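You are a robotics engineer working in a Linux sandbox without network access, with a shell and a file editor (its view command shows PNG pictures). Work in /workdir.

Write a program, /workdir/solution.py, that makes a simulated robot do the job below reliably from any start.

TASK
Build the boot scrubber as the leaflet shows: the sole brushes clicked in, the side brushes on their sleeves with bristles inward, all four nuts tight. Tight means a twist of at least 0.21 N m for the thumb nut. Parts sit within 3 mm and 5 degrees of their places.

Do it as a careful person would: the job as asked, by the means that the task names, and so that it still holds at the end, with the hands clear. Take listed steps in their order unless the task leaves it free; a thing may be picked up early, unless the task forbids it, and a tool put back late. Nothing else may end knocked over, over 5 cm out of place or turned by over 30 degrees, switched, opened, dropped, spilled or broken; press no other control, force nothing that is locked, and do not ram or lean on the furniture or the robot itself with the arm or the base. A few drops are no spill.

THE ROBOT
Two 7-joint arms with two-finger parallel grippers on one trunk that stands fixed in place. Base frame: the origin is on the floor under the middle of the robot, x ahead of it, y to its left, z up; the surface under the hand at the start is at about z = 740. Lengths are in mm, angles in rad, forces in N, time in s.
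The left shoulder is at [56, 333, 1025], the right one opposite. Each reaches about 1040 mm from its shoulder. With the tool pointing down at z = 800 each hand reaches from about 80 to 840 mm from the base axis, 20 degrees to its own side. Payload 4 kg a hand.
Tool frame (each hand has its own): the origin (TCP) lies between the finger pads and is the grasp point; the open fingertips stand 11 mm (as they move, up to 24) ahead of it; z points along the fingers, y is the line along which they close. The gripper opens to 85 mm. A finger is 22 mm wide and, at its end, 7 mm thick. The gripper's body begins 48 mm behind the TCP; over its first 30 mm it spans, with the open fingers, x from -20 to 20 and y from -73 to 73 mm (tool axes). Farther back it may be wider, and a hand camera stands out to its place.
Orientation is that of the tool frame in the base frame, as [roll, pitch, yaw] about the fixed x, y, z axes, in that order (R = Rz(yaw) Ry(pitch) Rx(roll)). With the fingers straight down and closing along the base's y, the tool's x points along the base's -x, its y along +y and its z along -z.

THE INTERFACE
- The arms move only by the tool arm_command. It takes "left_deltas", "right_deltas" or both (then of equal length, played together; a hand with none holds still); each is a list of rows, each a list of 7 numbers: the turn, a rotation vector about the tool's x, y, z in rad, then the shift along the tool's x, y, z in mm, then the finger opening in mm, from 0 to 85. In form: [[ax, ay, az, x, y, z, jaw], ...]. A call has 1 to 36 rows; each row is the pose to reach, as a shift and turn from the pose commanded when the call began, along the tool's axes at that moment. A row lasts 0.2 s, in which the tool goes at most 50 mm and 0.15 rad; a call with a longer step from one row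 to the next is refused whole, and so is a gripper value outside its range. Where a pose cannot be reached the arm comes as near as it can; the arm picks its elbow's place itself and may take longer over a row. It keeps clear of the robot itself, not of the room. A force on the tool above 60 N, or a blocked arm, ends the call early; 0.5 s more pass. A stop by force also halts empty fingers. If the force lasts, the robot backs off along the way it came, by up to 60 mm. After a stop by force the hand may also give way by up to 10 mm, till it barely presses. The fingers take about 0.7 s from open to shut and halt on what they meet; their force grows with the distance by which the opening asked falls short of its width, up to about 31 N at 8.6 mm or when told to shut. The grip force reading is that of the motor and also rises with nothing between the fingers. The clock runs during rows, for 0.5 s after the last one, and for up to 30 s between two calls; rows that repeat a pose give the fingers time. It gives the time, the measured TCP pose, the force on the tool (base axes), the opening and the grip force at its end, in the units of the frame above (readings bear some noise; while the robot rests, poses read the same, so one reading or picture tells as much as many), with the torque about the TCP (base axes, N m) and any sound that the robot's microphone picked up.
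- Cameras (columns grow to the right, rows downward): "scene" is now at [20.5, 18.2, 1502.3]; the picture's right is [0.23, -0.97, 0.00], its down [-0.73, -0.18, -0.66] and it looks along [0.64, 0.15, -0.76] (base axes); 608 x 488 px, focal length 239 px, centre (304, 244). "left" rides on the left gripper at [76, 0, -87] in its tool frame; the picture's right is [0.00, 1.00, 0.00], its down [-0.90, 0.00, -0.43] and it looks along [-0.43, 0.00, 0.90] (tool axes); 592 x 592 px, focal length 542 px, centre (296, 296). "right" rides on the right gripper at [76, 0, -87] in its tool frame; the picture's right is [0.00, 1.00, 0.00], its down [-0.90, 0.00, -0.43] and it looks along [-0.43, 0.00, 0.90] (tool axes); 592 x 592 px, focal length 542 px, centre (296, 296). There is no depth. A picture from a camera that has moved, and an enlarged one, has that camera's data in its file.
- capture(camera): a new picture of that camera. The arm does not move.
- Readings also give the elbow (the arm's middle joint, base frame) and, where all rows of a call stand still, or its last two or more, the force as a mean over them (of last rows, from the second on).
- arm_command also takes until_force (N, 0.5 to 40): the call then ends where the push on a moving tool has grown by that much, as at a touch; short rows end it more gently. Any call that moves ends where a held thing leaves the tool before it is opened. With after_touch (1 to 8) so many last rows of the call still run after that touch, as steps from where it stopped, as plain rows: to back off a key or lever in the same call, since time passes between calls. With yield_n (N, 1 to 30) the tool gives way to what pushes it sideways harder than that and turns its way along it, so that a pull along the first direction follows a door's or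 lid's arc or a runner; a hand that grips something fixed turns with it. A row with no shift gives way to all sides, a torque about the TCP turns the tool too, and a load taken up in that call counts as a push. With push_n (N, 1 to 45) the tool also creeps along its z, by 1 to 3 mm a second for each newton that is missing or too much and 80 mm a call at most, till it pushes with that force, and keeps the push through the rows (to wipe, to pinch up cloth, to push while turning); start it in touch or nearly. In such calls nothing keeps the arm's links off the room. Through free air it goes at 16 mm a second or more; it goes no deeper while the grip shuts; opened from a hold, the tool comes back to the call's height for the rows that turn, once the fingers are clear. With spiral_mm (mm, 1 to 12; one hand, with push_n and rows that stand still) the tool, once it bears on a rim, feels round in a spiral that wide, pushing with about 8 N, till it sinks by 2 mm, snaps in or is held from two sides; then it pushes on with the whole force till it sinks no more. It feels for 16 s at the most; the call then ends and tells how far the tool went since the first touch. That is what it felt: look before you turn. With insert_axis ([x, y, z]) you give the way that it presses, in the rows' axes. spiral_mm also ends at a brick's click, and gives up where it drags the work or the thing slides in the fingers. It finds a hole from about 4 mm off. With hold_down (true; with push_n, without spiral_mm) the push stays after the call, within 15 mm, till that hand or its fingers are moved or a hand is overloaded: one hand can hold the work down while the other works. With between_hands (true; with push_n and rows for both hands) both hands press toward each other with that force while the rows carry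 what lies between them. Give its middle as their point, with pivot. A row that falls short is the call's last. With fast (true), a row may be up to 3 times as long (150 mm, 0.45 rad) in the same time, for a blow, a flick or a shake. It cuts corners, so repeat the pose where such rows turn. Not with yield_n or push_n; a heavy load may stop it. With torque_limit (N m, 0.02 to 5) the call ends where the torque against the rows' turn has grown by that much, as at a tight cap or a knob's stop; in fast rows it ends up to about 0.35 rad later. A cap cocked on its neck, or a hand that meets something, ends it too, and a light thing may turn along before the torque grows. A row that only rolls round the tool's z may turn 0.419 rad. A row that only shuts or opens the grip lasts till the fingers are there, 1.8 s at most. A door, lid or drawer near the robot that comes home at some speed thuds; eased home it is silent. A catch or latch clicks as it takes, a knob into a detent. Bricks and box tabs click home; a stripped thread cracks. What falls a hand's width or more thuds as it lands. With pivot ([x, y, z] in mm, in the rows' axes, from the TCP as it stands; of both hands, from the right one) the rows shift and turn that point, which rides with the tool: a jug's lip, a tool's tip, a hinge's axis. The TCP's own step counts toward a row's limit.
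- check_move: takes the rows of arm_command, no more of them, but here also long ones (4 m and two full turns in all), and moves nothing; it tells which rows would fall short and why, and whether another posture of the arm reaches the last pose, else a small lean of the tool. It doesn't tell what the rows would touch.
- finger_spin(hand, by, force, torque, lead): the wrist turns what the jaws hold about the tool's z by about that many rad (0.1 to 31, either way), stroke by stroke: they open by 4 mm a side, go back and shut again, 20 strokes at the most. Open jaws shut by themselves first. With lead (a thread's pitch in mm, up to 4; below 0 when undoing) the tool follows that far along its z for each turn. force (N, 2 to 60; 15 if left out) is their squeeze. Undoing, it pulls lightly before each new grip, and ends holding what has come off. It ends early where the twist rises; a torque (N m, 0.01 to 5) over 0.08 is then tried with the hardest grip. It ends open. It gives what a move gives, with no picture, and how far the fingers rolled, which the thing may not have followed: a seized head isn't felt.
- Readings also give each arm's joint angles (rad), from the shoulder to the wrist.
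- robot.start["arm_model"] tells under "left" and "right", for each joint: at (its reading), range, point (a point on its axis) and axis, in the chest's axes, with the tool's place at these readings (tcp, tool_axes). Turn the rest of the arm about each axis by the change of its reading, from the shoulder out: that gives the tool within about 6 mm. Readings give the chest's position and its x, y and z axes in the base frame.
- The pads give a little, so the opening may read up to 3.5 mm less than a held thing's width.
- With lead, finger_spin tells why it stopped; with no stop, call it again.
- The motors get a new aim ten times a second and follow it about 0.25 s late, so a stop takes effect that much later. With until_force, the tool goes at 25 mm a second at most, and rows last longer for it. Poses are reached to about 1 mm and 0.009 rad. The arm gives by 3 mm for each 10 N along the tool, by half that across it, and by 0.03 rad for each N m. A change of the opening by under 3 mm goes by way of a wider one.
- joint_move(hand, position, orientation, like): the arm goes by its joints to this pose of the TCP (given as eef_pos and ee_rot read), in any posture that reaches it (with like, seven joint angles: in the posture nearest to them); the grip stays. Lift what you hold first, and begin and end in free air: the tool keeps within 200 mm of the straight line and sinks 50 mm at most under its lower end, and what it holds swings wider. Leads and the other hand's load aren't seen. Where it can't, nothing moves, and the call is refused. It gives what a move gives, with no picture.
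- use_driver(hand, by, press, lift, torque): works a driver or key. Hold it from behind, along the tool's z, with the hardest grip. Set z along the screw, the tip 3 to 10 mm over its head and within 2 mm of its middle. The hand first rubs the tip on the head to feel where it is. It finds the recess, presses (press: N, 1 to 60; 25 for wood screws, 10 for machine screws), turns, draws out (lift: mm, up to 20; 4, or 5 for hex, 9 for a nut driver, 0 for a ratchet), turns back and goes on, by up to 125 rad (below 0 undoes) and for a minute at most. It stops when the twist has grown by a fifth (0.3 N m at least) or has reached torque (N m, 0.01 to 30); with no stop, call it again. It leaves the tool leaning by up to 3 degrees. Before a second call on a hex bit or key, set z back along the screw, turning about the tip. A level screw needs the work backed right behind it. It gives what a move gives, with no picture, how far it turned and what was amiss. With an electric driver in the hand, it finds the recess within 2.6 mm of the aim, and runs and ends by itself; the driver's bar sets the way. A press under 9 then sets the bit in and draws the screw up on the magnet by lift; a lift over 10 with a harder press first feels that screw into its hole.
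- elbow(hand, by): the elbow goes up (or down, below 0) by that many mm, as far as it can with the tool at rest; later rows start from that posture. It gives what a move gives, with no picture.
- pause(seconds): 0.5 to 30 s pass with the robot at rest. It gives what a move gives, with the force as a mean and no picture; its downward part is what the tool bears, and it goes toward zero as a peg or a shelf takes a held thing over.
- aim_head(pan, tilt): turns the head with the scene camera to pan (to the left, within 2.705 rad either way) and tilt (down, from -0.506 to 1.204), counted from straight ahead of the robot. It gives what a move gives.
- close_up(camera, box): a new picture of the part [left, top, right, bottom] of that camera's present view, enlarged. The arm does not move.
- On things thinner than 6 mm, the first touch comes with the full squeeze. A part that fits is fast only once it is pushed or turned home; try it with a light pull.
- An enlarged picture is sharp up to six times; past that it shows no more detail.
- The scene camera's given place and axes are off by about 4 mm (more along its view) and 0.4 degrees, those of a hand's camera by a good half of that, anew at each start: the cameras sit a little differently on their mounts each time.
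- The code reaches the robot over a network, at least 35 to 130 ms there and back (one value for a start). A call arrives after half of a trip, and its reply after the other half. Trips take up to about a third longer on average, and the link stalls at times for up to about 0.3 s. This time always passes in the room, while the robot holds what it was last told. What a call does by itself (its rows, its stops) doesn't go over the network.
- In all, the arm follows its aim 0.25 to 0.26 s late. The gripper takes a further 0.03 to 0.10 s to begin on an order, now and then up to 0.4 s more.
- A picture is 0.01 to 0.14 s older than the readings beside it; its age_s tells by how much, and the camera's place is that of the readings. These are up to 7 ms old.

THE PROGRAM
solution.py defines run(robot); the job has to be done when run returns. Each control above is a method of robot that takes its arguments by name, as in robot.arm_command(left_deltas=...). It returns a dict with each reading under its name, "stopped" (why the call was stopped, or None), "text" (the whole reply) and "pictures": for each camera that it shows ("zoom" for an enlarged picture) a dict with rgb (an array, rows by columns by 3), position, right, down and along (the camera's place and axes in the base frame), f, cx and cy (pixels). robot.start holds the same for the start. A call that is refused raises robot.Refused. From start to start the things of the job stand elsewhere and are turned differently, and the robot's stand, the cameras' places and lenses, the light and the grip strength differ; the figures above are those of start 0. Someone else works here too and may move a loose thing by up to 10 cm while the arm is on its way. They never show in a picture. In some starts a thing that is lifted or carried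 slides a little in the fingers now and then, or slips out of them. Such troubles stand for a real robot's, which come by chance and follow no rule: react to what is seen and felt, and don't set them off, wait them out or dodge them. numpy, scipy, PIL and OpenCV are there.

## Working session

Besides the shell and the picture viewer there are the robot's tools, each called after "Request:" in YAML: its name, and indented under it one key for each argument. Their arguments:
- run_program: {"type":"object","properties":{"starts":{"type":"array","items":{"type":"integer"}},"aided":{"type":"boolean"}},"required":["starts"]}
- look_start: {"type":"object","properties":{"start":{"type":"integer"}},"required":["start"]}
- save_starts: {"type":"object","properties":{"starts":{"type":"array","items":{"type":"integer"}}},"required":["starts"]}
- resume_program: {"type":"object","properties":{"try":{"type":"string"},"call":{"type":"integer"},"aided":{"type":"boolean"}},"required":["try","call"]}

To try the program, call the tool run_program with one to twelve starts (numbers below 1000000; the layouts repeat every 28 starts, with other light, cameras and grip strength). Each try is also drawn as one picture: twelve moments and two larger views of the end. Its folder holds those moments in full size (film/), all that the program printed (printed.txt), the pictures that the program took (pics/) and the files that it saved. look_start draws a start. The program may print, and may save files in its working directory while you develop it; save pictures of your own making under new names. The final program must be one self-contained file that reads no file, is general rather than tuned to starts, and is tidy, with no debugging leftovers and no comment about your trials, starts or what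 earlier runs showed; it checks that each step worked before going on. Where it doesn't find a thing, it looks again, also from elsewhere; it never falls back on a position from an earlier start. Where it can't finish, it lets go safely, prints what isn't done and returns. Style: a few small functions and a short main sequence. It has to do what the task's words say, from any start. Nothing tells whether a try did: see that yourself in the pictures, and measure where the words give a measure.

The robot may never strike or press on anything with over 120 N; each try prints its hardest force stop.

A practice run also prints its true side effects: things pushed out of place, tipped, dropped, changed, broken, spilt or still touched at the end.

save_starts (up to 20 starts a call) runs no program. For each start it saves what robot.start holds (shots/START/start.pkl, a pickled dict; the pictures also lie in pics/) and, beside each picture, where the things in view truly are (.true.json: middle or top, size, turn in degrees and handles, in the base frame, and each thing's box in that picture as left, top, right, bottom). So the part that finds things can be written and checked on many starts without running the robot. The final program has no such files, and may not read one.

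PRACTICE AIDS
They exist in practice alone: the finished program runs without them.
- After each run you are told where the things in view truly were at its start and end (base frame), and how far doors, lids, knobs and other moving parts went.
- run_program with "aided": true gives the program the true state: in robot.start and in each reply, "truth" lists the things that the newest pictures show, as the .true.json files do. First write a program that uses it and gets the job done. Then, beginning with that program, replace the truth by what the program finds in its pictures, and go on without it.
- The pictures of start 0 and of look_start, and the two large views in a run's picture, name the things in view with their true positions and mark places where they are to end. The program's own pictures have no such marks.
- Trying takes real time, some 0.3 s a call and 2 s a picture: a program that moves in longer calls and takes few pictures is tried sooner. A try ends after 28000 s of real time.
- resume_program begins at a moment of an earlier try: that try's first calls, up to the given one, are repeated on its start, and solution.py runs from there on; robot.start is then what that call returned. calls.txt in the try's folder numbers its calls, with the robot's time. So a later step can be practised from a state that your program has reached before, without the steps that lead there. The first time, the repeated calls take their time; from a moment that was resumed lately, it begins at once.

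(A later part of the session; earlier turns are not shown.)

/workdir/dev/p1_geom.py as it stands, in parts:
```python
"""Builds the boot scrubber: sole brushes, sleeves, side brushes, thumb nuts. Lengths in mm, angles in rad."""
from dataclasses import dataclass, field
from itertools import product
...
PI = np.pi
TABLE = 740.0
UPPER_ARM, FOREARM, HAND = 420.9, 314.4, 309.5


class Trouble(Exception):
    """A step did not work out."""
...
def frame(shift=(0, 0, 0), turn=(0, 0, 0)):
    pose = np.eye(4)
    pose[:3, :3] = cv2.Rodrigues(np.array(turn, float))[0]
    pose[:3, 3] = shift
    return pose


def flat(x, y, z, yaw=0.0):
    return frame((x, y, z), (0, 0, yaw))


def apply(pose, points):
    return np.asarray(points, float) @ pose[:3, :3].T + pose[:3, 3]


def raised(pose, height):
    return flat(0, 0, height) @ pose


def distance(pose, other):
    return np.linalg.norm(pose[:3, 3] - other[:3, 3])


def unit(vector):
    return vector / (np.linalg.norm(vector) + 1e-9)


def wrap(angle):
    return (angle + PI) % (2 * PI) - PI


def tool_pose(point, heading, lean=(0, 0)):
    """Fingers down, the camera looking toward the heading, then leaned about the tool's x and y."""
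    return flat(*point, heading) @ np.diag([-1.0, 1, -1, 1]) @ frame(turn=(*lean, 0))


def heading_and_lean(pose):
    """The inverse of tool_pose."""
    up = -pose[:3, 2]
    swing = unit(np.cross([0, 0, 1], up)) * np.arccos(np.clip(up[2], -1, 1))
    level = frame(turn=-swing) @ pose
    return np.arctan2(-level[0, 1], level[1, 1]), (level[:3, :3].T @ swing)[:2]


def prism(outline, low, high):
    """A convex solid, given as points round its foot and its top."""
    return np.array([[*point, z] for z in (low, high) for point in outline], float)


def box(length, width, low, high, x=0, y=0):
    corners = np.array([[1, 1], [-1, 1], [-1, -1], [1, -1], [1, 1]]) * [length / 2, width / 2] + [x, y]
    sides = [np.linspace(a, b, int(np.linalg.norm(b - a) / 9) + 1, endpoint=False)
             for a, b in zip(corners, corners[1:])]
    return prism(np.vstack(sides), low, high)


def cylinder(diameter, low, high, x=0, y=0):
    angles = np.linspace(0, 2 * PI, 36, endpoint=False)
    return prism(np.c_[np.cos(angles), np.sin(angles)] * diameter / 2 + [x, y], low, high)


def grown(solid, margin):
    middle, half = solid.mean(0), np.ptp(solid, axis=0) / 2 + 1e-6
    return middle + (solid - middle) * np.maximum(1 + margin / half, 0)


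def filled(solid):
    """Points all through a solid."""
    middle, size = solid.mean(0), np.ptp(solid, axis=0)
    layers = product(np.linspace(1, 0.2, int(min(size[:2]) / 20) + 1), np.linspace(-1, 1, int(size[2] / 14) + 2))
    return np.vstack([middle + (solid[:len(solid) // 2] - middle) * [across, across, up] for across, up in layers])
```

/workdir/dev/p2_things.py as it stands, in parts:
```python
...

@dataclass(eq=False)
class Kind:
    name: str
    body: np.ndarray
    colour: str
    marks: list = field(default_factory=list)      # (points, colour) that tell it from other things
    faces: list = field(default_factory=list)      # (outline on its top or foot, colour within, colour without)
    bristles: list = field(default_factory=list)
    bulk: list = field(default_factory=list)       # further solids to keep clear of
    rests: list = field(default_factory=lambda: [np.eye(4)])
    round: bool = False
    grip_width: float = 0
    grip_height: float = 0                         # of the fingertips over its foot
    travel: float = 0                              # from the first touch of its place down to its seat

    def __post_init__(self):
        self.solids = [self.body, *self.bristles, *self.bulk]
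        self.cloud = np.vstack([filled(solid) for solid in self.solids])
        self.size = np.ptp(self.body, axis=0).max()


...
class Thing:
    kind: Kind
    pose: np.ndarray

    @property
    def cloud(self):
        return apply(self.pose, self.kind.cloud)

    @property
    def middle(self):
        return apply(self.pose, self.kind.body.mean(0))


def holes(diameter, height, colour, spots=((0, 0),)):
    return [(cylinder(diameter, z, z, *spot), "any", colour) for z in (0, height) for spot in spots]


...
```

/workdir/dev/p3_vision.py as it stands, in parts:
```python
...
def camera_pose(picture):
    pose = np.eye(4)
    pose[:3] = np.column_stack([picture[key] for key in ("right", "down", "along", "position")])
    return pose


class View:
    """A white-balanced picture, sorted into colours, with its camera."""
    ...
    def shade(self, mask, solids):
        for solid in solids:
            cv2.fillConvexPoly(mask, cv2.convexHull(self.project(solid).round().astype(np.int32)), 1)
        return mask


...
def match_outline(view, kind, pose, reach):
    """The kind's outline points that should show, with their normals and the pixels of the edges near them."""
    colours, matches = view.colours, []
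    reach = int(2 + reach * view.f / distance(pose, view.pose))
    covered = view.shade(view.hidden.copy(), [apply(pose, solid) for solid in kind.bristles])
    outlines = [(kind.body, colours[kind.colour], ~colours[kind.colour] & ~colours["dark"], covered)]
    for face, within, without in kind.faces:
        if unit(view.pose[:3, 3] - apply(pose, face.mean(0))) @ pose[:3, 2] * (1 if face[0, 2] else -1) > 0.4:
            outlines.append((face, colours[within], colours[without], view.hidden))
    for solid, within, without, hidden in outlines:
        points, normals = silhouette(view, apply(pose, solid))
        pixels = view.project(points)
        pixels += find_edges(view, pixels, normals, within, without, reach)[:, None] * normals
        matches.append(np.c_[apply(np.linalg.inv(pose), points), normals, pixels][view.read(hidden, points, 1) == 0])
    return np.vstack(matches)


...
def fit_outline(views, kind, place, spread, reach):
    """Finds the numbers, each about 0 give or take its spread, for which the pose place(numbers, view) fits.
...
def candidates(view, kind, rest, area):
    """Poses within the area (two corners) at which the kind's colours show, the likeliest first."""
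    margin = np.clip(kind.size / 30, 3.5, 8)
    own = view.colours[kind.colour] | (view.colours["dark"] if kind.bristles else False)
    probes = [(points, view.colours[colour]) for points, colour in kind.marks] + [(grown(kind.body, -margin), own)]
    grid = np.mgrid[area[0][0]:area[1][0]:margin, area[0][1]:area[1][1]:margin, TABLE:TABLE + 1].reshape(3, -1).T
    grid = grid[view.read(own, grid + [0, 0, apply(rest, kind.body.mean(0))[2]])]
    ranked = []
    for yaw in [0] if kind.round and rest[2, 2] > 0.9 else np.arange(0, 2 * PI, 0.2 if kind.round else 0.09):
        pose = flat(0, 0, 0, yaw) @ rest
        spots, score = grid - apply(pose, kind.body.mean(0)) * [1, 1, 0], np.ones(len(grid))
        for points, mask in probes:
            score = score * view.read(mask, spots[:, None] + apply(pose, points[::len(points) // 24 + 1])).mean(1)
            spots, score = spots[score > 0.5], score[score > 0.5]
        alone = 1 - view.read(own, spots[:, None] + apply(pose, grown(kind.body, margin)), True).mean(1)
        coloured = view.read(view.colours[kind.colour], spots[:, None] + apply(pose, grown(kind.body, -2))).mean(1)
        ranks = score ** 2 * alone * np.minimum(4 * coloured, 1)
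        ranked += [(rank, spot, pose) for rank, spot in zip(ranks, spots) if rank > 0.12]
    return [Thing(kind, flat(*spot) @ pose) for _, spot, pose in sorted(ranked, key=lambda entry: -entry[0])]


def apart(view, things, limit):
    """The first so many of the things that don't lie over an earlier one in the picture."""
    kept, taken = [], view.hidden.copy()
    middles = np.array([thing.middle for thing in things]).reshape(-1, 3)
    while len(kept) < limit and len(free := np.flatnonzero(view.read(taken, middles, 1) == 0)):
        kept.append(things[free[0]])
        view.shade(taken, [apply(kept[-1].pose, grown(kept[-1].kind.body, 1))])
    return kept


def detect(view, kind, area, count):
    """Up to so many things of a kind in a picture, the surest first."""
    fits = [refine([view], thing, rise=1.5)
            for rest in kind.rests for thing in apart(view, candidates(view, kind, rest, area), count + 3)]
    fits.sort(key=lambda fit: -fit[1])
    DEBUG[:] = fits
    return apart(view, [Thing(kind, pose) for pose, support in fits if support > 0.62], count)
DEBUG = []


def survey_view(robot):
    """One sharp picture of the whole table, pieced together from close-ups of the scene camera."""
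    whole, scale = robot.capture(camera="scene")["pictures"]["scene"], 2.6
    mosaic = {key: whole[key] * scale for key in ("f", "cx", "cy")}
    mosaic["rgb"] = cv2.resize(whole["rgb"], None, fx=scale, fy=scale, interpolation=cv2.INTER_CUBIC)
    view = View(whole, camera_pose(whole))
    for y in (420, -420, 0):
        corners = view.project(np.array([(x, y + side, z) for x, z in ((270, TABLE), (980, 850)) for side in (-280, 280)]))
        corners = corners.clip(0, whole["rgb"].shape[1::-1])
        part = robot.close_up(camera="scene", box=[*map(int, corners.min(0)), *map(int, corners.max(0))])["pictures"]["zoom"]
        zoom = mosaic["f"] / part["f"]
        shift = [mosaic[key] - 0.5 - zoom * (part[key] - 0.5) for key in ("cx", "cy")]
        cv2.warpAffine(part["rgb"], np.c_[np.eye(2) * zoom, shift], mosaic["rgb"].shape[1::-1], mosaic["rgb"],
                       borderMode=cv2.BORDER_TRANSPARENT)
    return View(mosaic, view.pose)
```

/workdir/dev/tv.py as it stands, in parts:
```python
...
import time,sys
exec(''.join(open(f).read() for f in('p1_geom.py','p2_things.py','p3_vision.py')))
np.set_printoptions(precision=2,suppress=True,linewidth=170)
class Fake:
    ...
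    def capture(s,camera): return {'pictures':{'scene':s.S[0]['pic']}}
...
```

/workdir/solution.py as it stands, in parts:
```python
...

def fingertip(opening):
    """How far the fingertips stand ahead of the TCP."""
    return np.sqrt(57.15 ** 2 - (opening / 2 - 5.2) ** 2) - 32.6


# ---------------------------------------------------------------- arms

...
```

```bash
cd /workdir/dev && python - <<'E'
s=open('p2_things.py').read()
a=s.index('    round: bool = False'); b=s.index('@dataclass(eq=False)\nclass Thing')
s=s[:a]+'''    twins: list = field(default_factory=lambda: [np.eye(4)])    # turns that leave it as it is
    holds: list = field(default_factory=list)
    width: float = 0                               # between the fingers
    entry: float = 0                               # height over its seat at which it first meets its place
    let_go: float = 0                              # height over its seat at which it is let go

    def __post_init__(self):
        self.cloud = np.vstack([filled(solid) for solid in (self.body, *self.bristles, *self.bulk)])
        self.size = np.ptp(self.body, axis=0).max()
        self.round = len(self.twins) > 2


@dataclass(eq=False)
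class Hold:
    """A way to grip: the tool's pose in the thing's frame, and a roll that the closing fingers take out."""
    pose: np.ndarray
    roll: float
    cost: float
    upright: bool


'''+s[b:]
a=s.index('POSTS = ')
s=s[:a]+'''def holds(width, tip_height, pitches, headings=(0,), shifts=(0,), rolls=(0,)):
    found = []
    for heading, shift, pitch, roll in product(headings, shifts, np.radians(pitches), np.radians(rolls)):
        tips = tool_pose((shift, 0, tip_height), heading, (0, pitch))
        cost = 5 * abs(pitch) + 8 * abs(roll) + abs(shift) / 20
        found.append(Hold(tips @ frame((0, 0, -fingertip(width))), roll, cost, pitch == 0))
    return found


def round_twins(height):
    ends = [np.eye(4), frame((0, 0, height), (0, PI, 0))]
    return [end @ flat(0, 0, 0, yaw) for end in ends for yaw in np.arange(16) * PI / 8]


HALF_TURN = [np.eye(4), flat(0, 0, 0, PI)]
BRUSH_LEANS = dict(pitches=(0, 12, 24, 36, 48), rolls=(0, -8, 8, -15, 15), shifts=(0, -25, 25))
POSTS = list(product((-92, 92), (-66, 66)))

PLATE = Kind("plate", box(240, 210, 0, 7), "green", twins=HALF_TURN,
             bulk=[box(130, 174, 9, 15)] + [cylinder(8, 9, 119, x, y) for x, y in POSTS])
POST = Kind("post", cylinder(8, 0, 119), "any", twins=round_twins(119), width=8,
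            holds=holds(8, 66, [0]) + holds(8, 107, [0]))
BOARD = Kind("peg board", box(250, 70, 0, 8), "wood", bulk=[box(195, 8, 8, 24)])
# The leaflet is known by its dark picture of the scrubber from above.
LEAFLET = Kind("leaflet", box(118, 103, 0, 0, 128, 64.5), "ink", bulk=[box(420, 297, -15, 0, 0, 148)],
               marks=[(np.vstack([box(36, 1, 0, 0, 128, y) for y in (48, 81)]), "green"),
                      (np.vstack([box(1, 70, 0, 0, x, 64.5) for x in (83, 173)]), "wood")],
               rests=[frame(turn=(1.1, 0, 0))])
SOLE = Kind("sole brush", box(119.5, 31.7, 0.3, 19.7), "wood", bristles=[box(112, 28, 20, 45)],
            marks=[(box(96, 12, 32, 38), "dark")], twins=HALF_TURN,
            width=32, holds=holds(32, 10, **BRUSH_LEANS), entry=7)
SLEEVE = Kind("sleeve", cylinder(19.9, 0.4, 49.6), "red", faces=holes(9.4, 49, "red"), twins=round_twins(50),
              rests=[np.eye(4), frame((-25, 0, 10), (0, PI / 2, 0))],
              width=20, holds=holds(20, 36, (0, 15, 30, 45, 55, -35, -45)), entry=110, let_go=9.5)
SIDE = Kind("side brush", box(190, 28, 0, 44, y=-14), "wood", bristles=[box(108, 28, 6, 38, y=14)],
            marks=[(box(90, 10, 20, 30, y=14), "ink"), (box(180, 18, 44, 44, y=-14), "wood")],
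            faces=[(box(190, 28, 44, 44, y=-14), "wood", "any"), *holes(10, 44, "wood", ((-66, -14), (66, -14)))],
            width=56, holds=holds(56, 22, headings=(0, PI), **BRUSH_LEANS), entry=60)
NUT = Kind("nut", cylinder(29.6, 0.3, 15.7), "yellow", faces=holes(9, 16, "yellow"), twins=round_twins(16),
           width=30, holds=holds(30, 4, (0, 12, 24, 36, 48)), entry=16, let_go=7.5)

# Where the parts belong, in the plate's frame and in the leaflet's order.
PLACES = ([Thing(SOLE, flat(0, y, 9)) for y in (-66, 0, 66)] + [Thing(SLEEVE, flat(x, y, 9)) for x, y in POSTS]
          + [Thing(SIDE, flat(78 * side, 0, 59, side * PI / 2)) for side in (-1, 1)]
          + [Thing(NUT, flat(x, y, 103)) for x, y in POSTS])
'''
s=s.replace('''    @property
    def middle(self):''','''    @property
    def solids(self):
        return [apply(self.pose, solid) for solid in (self.kind.body, *self.kind.bristles)]

    @property
    def middle(self):''')
open('p2_things.py','w').write(s)
s=open('p3_vision.py').read()
s=s.replace('''    own = view.colours[kind.colour] | (view.colours["dark"] if kind.bristles else False)''','''    own = view.colours[kind.colour] | (view.colours["dark"] | view.colours["wood"] if kind.bristles else False)''')
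s=s.replace("    DEBUG[:] = fits\n","").replace("DEBUG = []\n","")
s=s.replace('''    covered = view.shade(view.hidden.copy(), [apply(pose, solid) for solid in kind.bristles])''','''    covered = view.shade(view.hidden.copy(), Thing(kind, pose).solids[1:])''')
s=s.replace("view.shade(taken, [apply(kept[-1].pose, grown(kept[-1].kind.body, 1))])","view.shade(taken, kept[-1].solids[:1])")
s=s.replace("    kept, taken = [], view.hidden.copy()\n","    kept, taken = [], view.hidden.copy()\n").replace('''    while len(kept) < limit and len(free := np.flatnonzero(view.read(taken, middles, 1) == 0)):
        kept.append(things[free[0]])''','''    while len(kept) < limit and len(free := np.flatnonzero(view.read(taken, middles, 1) == 0)):
        kept.append(things[free[0]])''')
s=s.replace('''def survey_view(robot):
    """One sharp picture of the whole table, pieced together from close-ups of the scene camera."""
''','''def table_view(robot, correction):
    """One sharp picture of the whole table, pieced together from close-ups of the scene camera."""
''').replace("view = View(whole, camera_pose(whole))","view = View(whole, camera_pose(whole) @ correction)")
s+='''

def calibrate(views, plate, slack):
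    """The plate's pose and the correction to the camera's mount with which the pictures agree."""
    def place(numbers, view):
        return view.pose @ frame(numbers[3:6], numbers[6:]) @ np.linalg.inv(view.pose) @ plate.pose @ flat(*numbers[:2], 0, numbers[2])

    numbers, support = fit_outline(views, plate.kind, place, [slack, slack, slack / 200, .5, .5, 1, .001, .001, .001], 15)
    if support < 0.5:
        raise Trouble("the plate is not where it was")
    return plate.pose @ flat(*numbers[:2], 0, numbers[2]), np.linalg.inv(frame(numbers[3:6], numbers[6:]))
'''
open('p3_vision.py','w').write(s)
E
cat > p4_arm.py <<'E'


# ---------------------------------------------------------------- arms

def hand_boxes(opening):
    """Corners of boxes round half of the hand (y > 0), in the tool's frame: finger, knuckle, body, cameras."""
    tip, y = fingertip(opening), opening / 2
    return np.array([[(-11, y, tip - 6), (11, y + 7, tip)], [(-11, y, tip - 37), (11, y + 13, tip - 6)],
                     [(-20, 12, -48), (20, y + 28, tip - 37)], [(-20, 0, -78), (20, 73, -48)],
                     [(-46, 0, -350), (46, 46, -78)], [(37, 0, -112), (80, 17, -84)], [(30, 0, -190), (86, 46, -145)]])


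def hand_solids(opening):
    return [np.array(list(product(*corners.T))) * [1, side, 1] for corners in hand_boxes(opening) for side in (1, -1)]


def clearance(tool, opening, points):
    """How near the hand comes to the points (30 at most)."""
    local = (points - tool[:3, 3]) @ tool[:3, :3]
    local[:, 1] = abs(local[:, 1])
    local = local[(abs(local[:, 0] - 20) < 96) & (local[:, 1] < 103) & (local[:, 2] < 55), None]
    low, high = hand_boxes(opening).transpose(1, 0, 2)
    return np.linalg.norm(local - local.clip(low, high), axis=2).min(initial=30)


def backed(tool, height):
    """The tool drawn back along its fingers till its TCP is at that height."""
    return tool @ frame((0, 0, (height - tool[2, 3]) / tool[2, 2]))


class Arm:
    def __init__(self, robot, side):
        self.robot, self.side = robot, side
        self.sign = 1 if side == "left" else -1
        self.shoulder = np.array([60, 330 * self.sign, 1025])
        self.reply = robot.start
        self.mount = np.linalg.inv(self.pose) @ camera_pose(robot.start["pictures"][side])
        self.jaw, self.parked, self.calibrated = 85, False, False
        self.held = None    # a Thing, posed in the tool's frame
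        self.heard = ""

    def read(self, name):
        return self.reply[f"{self.side}_{name}"]

    @property
    def pose(self):
        return frame(self.read("eef_pos"), Rotation.from_euler("xyz", self.read("ee_rot")).as_rotvec())

    def call(self, control, **arguments):
        """Returns why the call was stopped, or None."""
        try:
            self.reply = getattr(self.robot, control)(**arguments)
        except self.robot.Refused as refusal:
            raise Trouble(f"{control} was refused: {refusal}") from refusal
        self.heard += "".join(line for line in self.reply["text"].splitlines() if line.startswith("heard"))
        if self.held and not self.holds(self.held.kind):
            name, self.held = self.held.kind.name, None
            raise Trouble(f"a {name} slipped from the fingers")
        return self.reply["stopped"]

    def holds(self, kind):
        return abs(self.read("width") - kind.width) < 3.5

    def play(self, rows, **options):
        self.parked = False
        rows = [[*map(float, row), float(self.jaw)] for row in rows]
        return self.call("arm_command", **{f"{self.side}_deltas": rows}, **options)

    def grip(self, opening):
        self.jaw, self.held = opening, None
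        self.play([np.zeros(6)])

    def posture(self, pose):
        """Shoulder-to-wrist distance, the arm's bearing, and the wrist's bend and roll with the elbow up."""
        to_wrist = apply(pose, (0, 0, -HAND)) - self.shoulder
        span, along = np.linalg.norm(to_wrist), unit(to_wrist)
        run = np.clip((UPPER_ARM ** 2 - FOREARM ** 2 + span ** 2) / (2 * span), 0, UPPER_ARM)
        elbow = run * along + np.sqrt(UPPER_ARM ** 2 - run ** 2) * unit([0, 0, 1] - along[2] * along)
        forearm = unit(to_wrist - elbow) @ pose[:3, :3]
        return span, np.arctan2(along[1], along[0]), np.arccos(forearm[2]), np.arctan2(-forearm[1], forearm[0])

    def strain(self, pose):
        """A cost of the pose for this arm, infinite beyond its reach."""
        span, _, bend, roll = self.posture(pose)
        if 280 < span < 724 and 0.4 < bend < 1.95 and abs(roll) < 2.8:
            return max(span - 680, 0) / 40 + span / 2000 + (roll / 2.8) ** 4 + abs(roll) / 20
        return np.inf

    def line(self, target, step):
        """Poses along a straight line to the target, turning the way that the last joint allows."""
        start = self.pose
        (heading0, lean0), (heading1, lean1) = heading_and_lean(start), heading_and_lean(target)
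        _, bearing, _, roll = self.posture(target)
        expected = bearing - self.posture(start)[1] - roll + self.sign * self.read("joint angles")[6]
        turn = wrap(heading1 - heading0)
        if abs(turn) > 0.3 or distance(start, target) > 100:
            turn = expected + wrap(turn - expected)
        shift = target[:3, 3] - start[:3, 3]
        count = int(max(np.linalg.norm(shift) / step, np.hypot(turn, np.linalg.norm(lean1 - lean0)) / 0.13)) + 1
        return [tool_pose(start[:3, 3] + t * shift, heading0 + t * turn, lean0 + t * (lean1 - lean0))
                for t in np.arange(1, count + 1) / count]

    def follow(self, poses, **options):
        """Returns why the move was stopped, or None."""
        base = self.pose
        for first in range(0, len(poses), 36):
            deltas = [np.linalg.inv(base) @ pose for pose in poses[first:first + 36]]
            if self.play([[*cv2.Rodrigues(d[:3, :3])[0].ravel(), *d[:3, 3]] for d in deltas], **options):
                return self.reply["stopped"]
            base = base @ deltas[-1]
        return None

    def feel(self, target, speed, force):
        """Moves at so many mm a second till it meets something; tells whether it did."""
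        return bool(self.follow(self.line(target, speed / 5), until_force=force))

    def move(self, target, step=40.0, adjust=lambda pose: pose):
        stopped = self.follow([adjust(pose) for pose in self.line(target, step)])
        self.call("pause", seconds=0.5)
        if stopped or distance(self.pose, adjust(target)) > 10:
            raise Trouble(f"the {self.side} arm did not arrive: {stopped}")

    def settle(self, target):
        for _ in range(4):
            self.move(target, 15)
            if distance(self.pose, target) < 0.5:
                return

    def lifted(self, pose):
        """The pose, raised where need be till the hand and its load pass over the posts."""
        points = np.vstack([*hand_solids(self.jaw)[:2], *(self.held.solids if self.held else [])])
        return raised(pose, max(OVER_POSTS - apply(pose, points)[:, 2].min(), 0))

    def rise(self):
        if distance(self.pose, self.lifted(self.pose)) > 3:
            self.move(self.lifted(self.pose), 20)

    def travel(self, target, fence):
        """Goes over the things on the table, and turns only this side of the fence (an x)."""
        self.rise()
        for pose in (self.pose, target):
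            if pose[0, 3] > fence + 5:
                self.move(tool_pose((fence, *pose[1:3, 3]), heading_and_lean(pose)[0]), adjust=self.lifted)
        self.move(target, adjust=self.lifted)

    def park(self, fence):
        """Out of the scene camera's view and the other arm's way, with the elbow up."""
        home = tool_pose((400, 640 * self.sign, 1000), PI + 0.74 * self.sign)
        if self.parked:
            return
        self.call("pause", seconds=0.5)
        here = self.pose
        try:
            self.travel(tool_pose((min(here[0, 3], 480), here[1, 3], max(here[2, 3], 980)), heading_and_lean(here)[0]), fence)
            self.travel(home, fence)
        except Trouble:
            self.rise()
        if not self.held and abs(np.array(self.read("joint angles")) - HOME_JOINTS).max() > 0.6:
            self.call("joint_move", hand=self.side, position=home[:3, 3].tolist(), like=HOME_JOINTS,
                      orientation=Rotation.from_matrix(home[:3, :3]).as_euler("xyz").tolist())
        self.parked = True

    def look(self):
        view = View(self.robot.capture(camera=self.side)["pictures"][self.side], self.pose @ self.mount)
        view.shade(view.hidden, [apply(self.pose, grown(solid, 0.7)) for solid in hand_solids(self.read("width"))[:6]])
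        return view

    def viewpoint(self, point, heading, far, obstacles, aside=0.0, pitch=0.0):
        """The pose nearest to the wishes from which the hand's camera has the point in view, or None."""
        found = []
        for turn, tilt, roll in product((0, -0.4, 0.4, -0.9, 0.9), np.arange(0, 1, 0.22), (0, -0.25, 0.25, -0.5, 0.5)):
            tool = tool_pose((0, 0, 0), heading + turn, (roll, tilt))
            tool[:3, 3] = point - apply(tool @ self.mount, (aside, -0.15 * far, far))
            if tool[2, 3] > OVER_POSTS + 20 and self.strain(tool) < 1.6:
                found.append((abs(turn) + abs(tilt - pitch) + 1.5 * abs(roll), tool))
        found.sort(key=lambda entry: entry[0])
        return next((tool for _, tool in found if clearance(tool, 85, obstacles) > 25), None)
E
python - <<'E'
s=open('/workdir/dev/p1_geom.py').read()
s=s.replace("UPPER_ARM, FOREARM, HAND = 420.9, 314.4, 309.5\n","OVER_POSTS = TABLE + 134\nUPPER_ARM, FOREARM, HAND = 420.9, 314.4, 309.5\nHOME_JOINTS = [-0.74, 0.4, 0.0, 1.7, 0.0, 1.05, 0.0]\nNUT_TORQUE, THREAD_PITCH = 0.3, 1.25\n")
s=s.replace("dataclass, field","dataclass, field, replace")
s=s.replace('''def prism(''','''def fingertip(opening):
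    """How far the fingertips stand ahead of the TCP."""
    return np.sqrt(57.15 ** 2 - (opening / 2 - 5.2) ** 2) - 32.6


def prism(''')
open('/workdir/dev/p1_geom.py','w').write(s)
E
```

```text
(no output)
```

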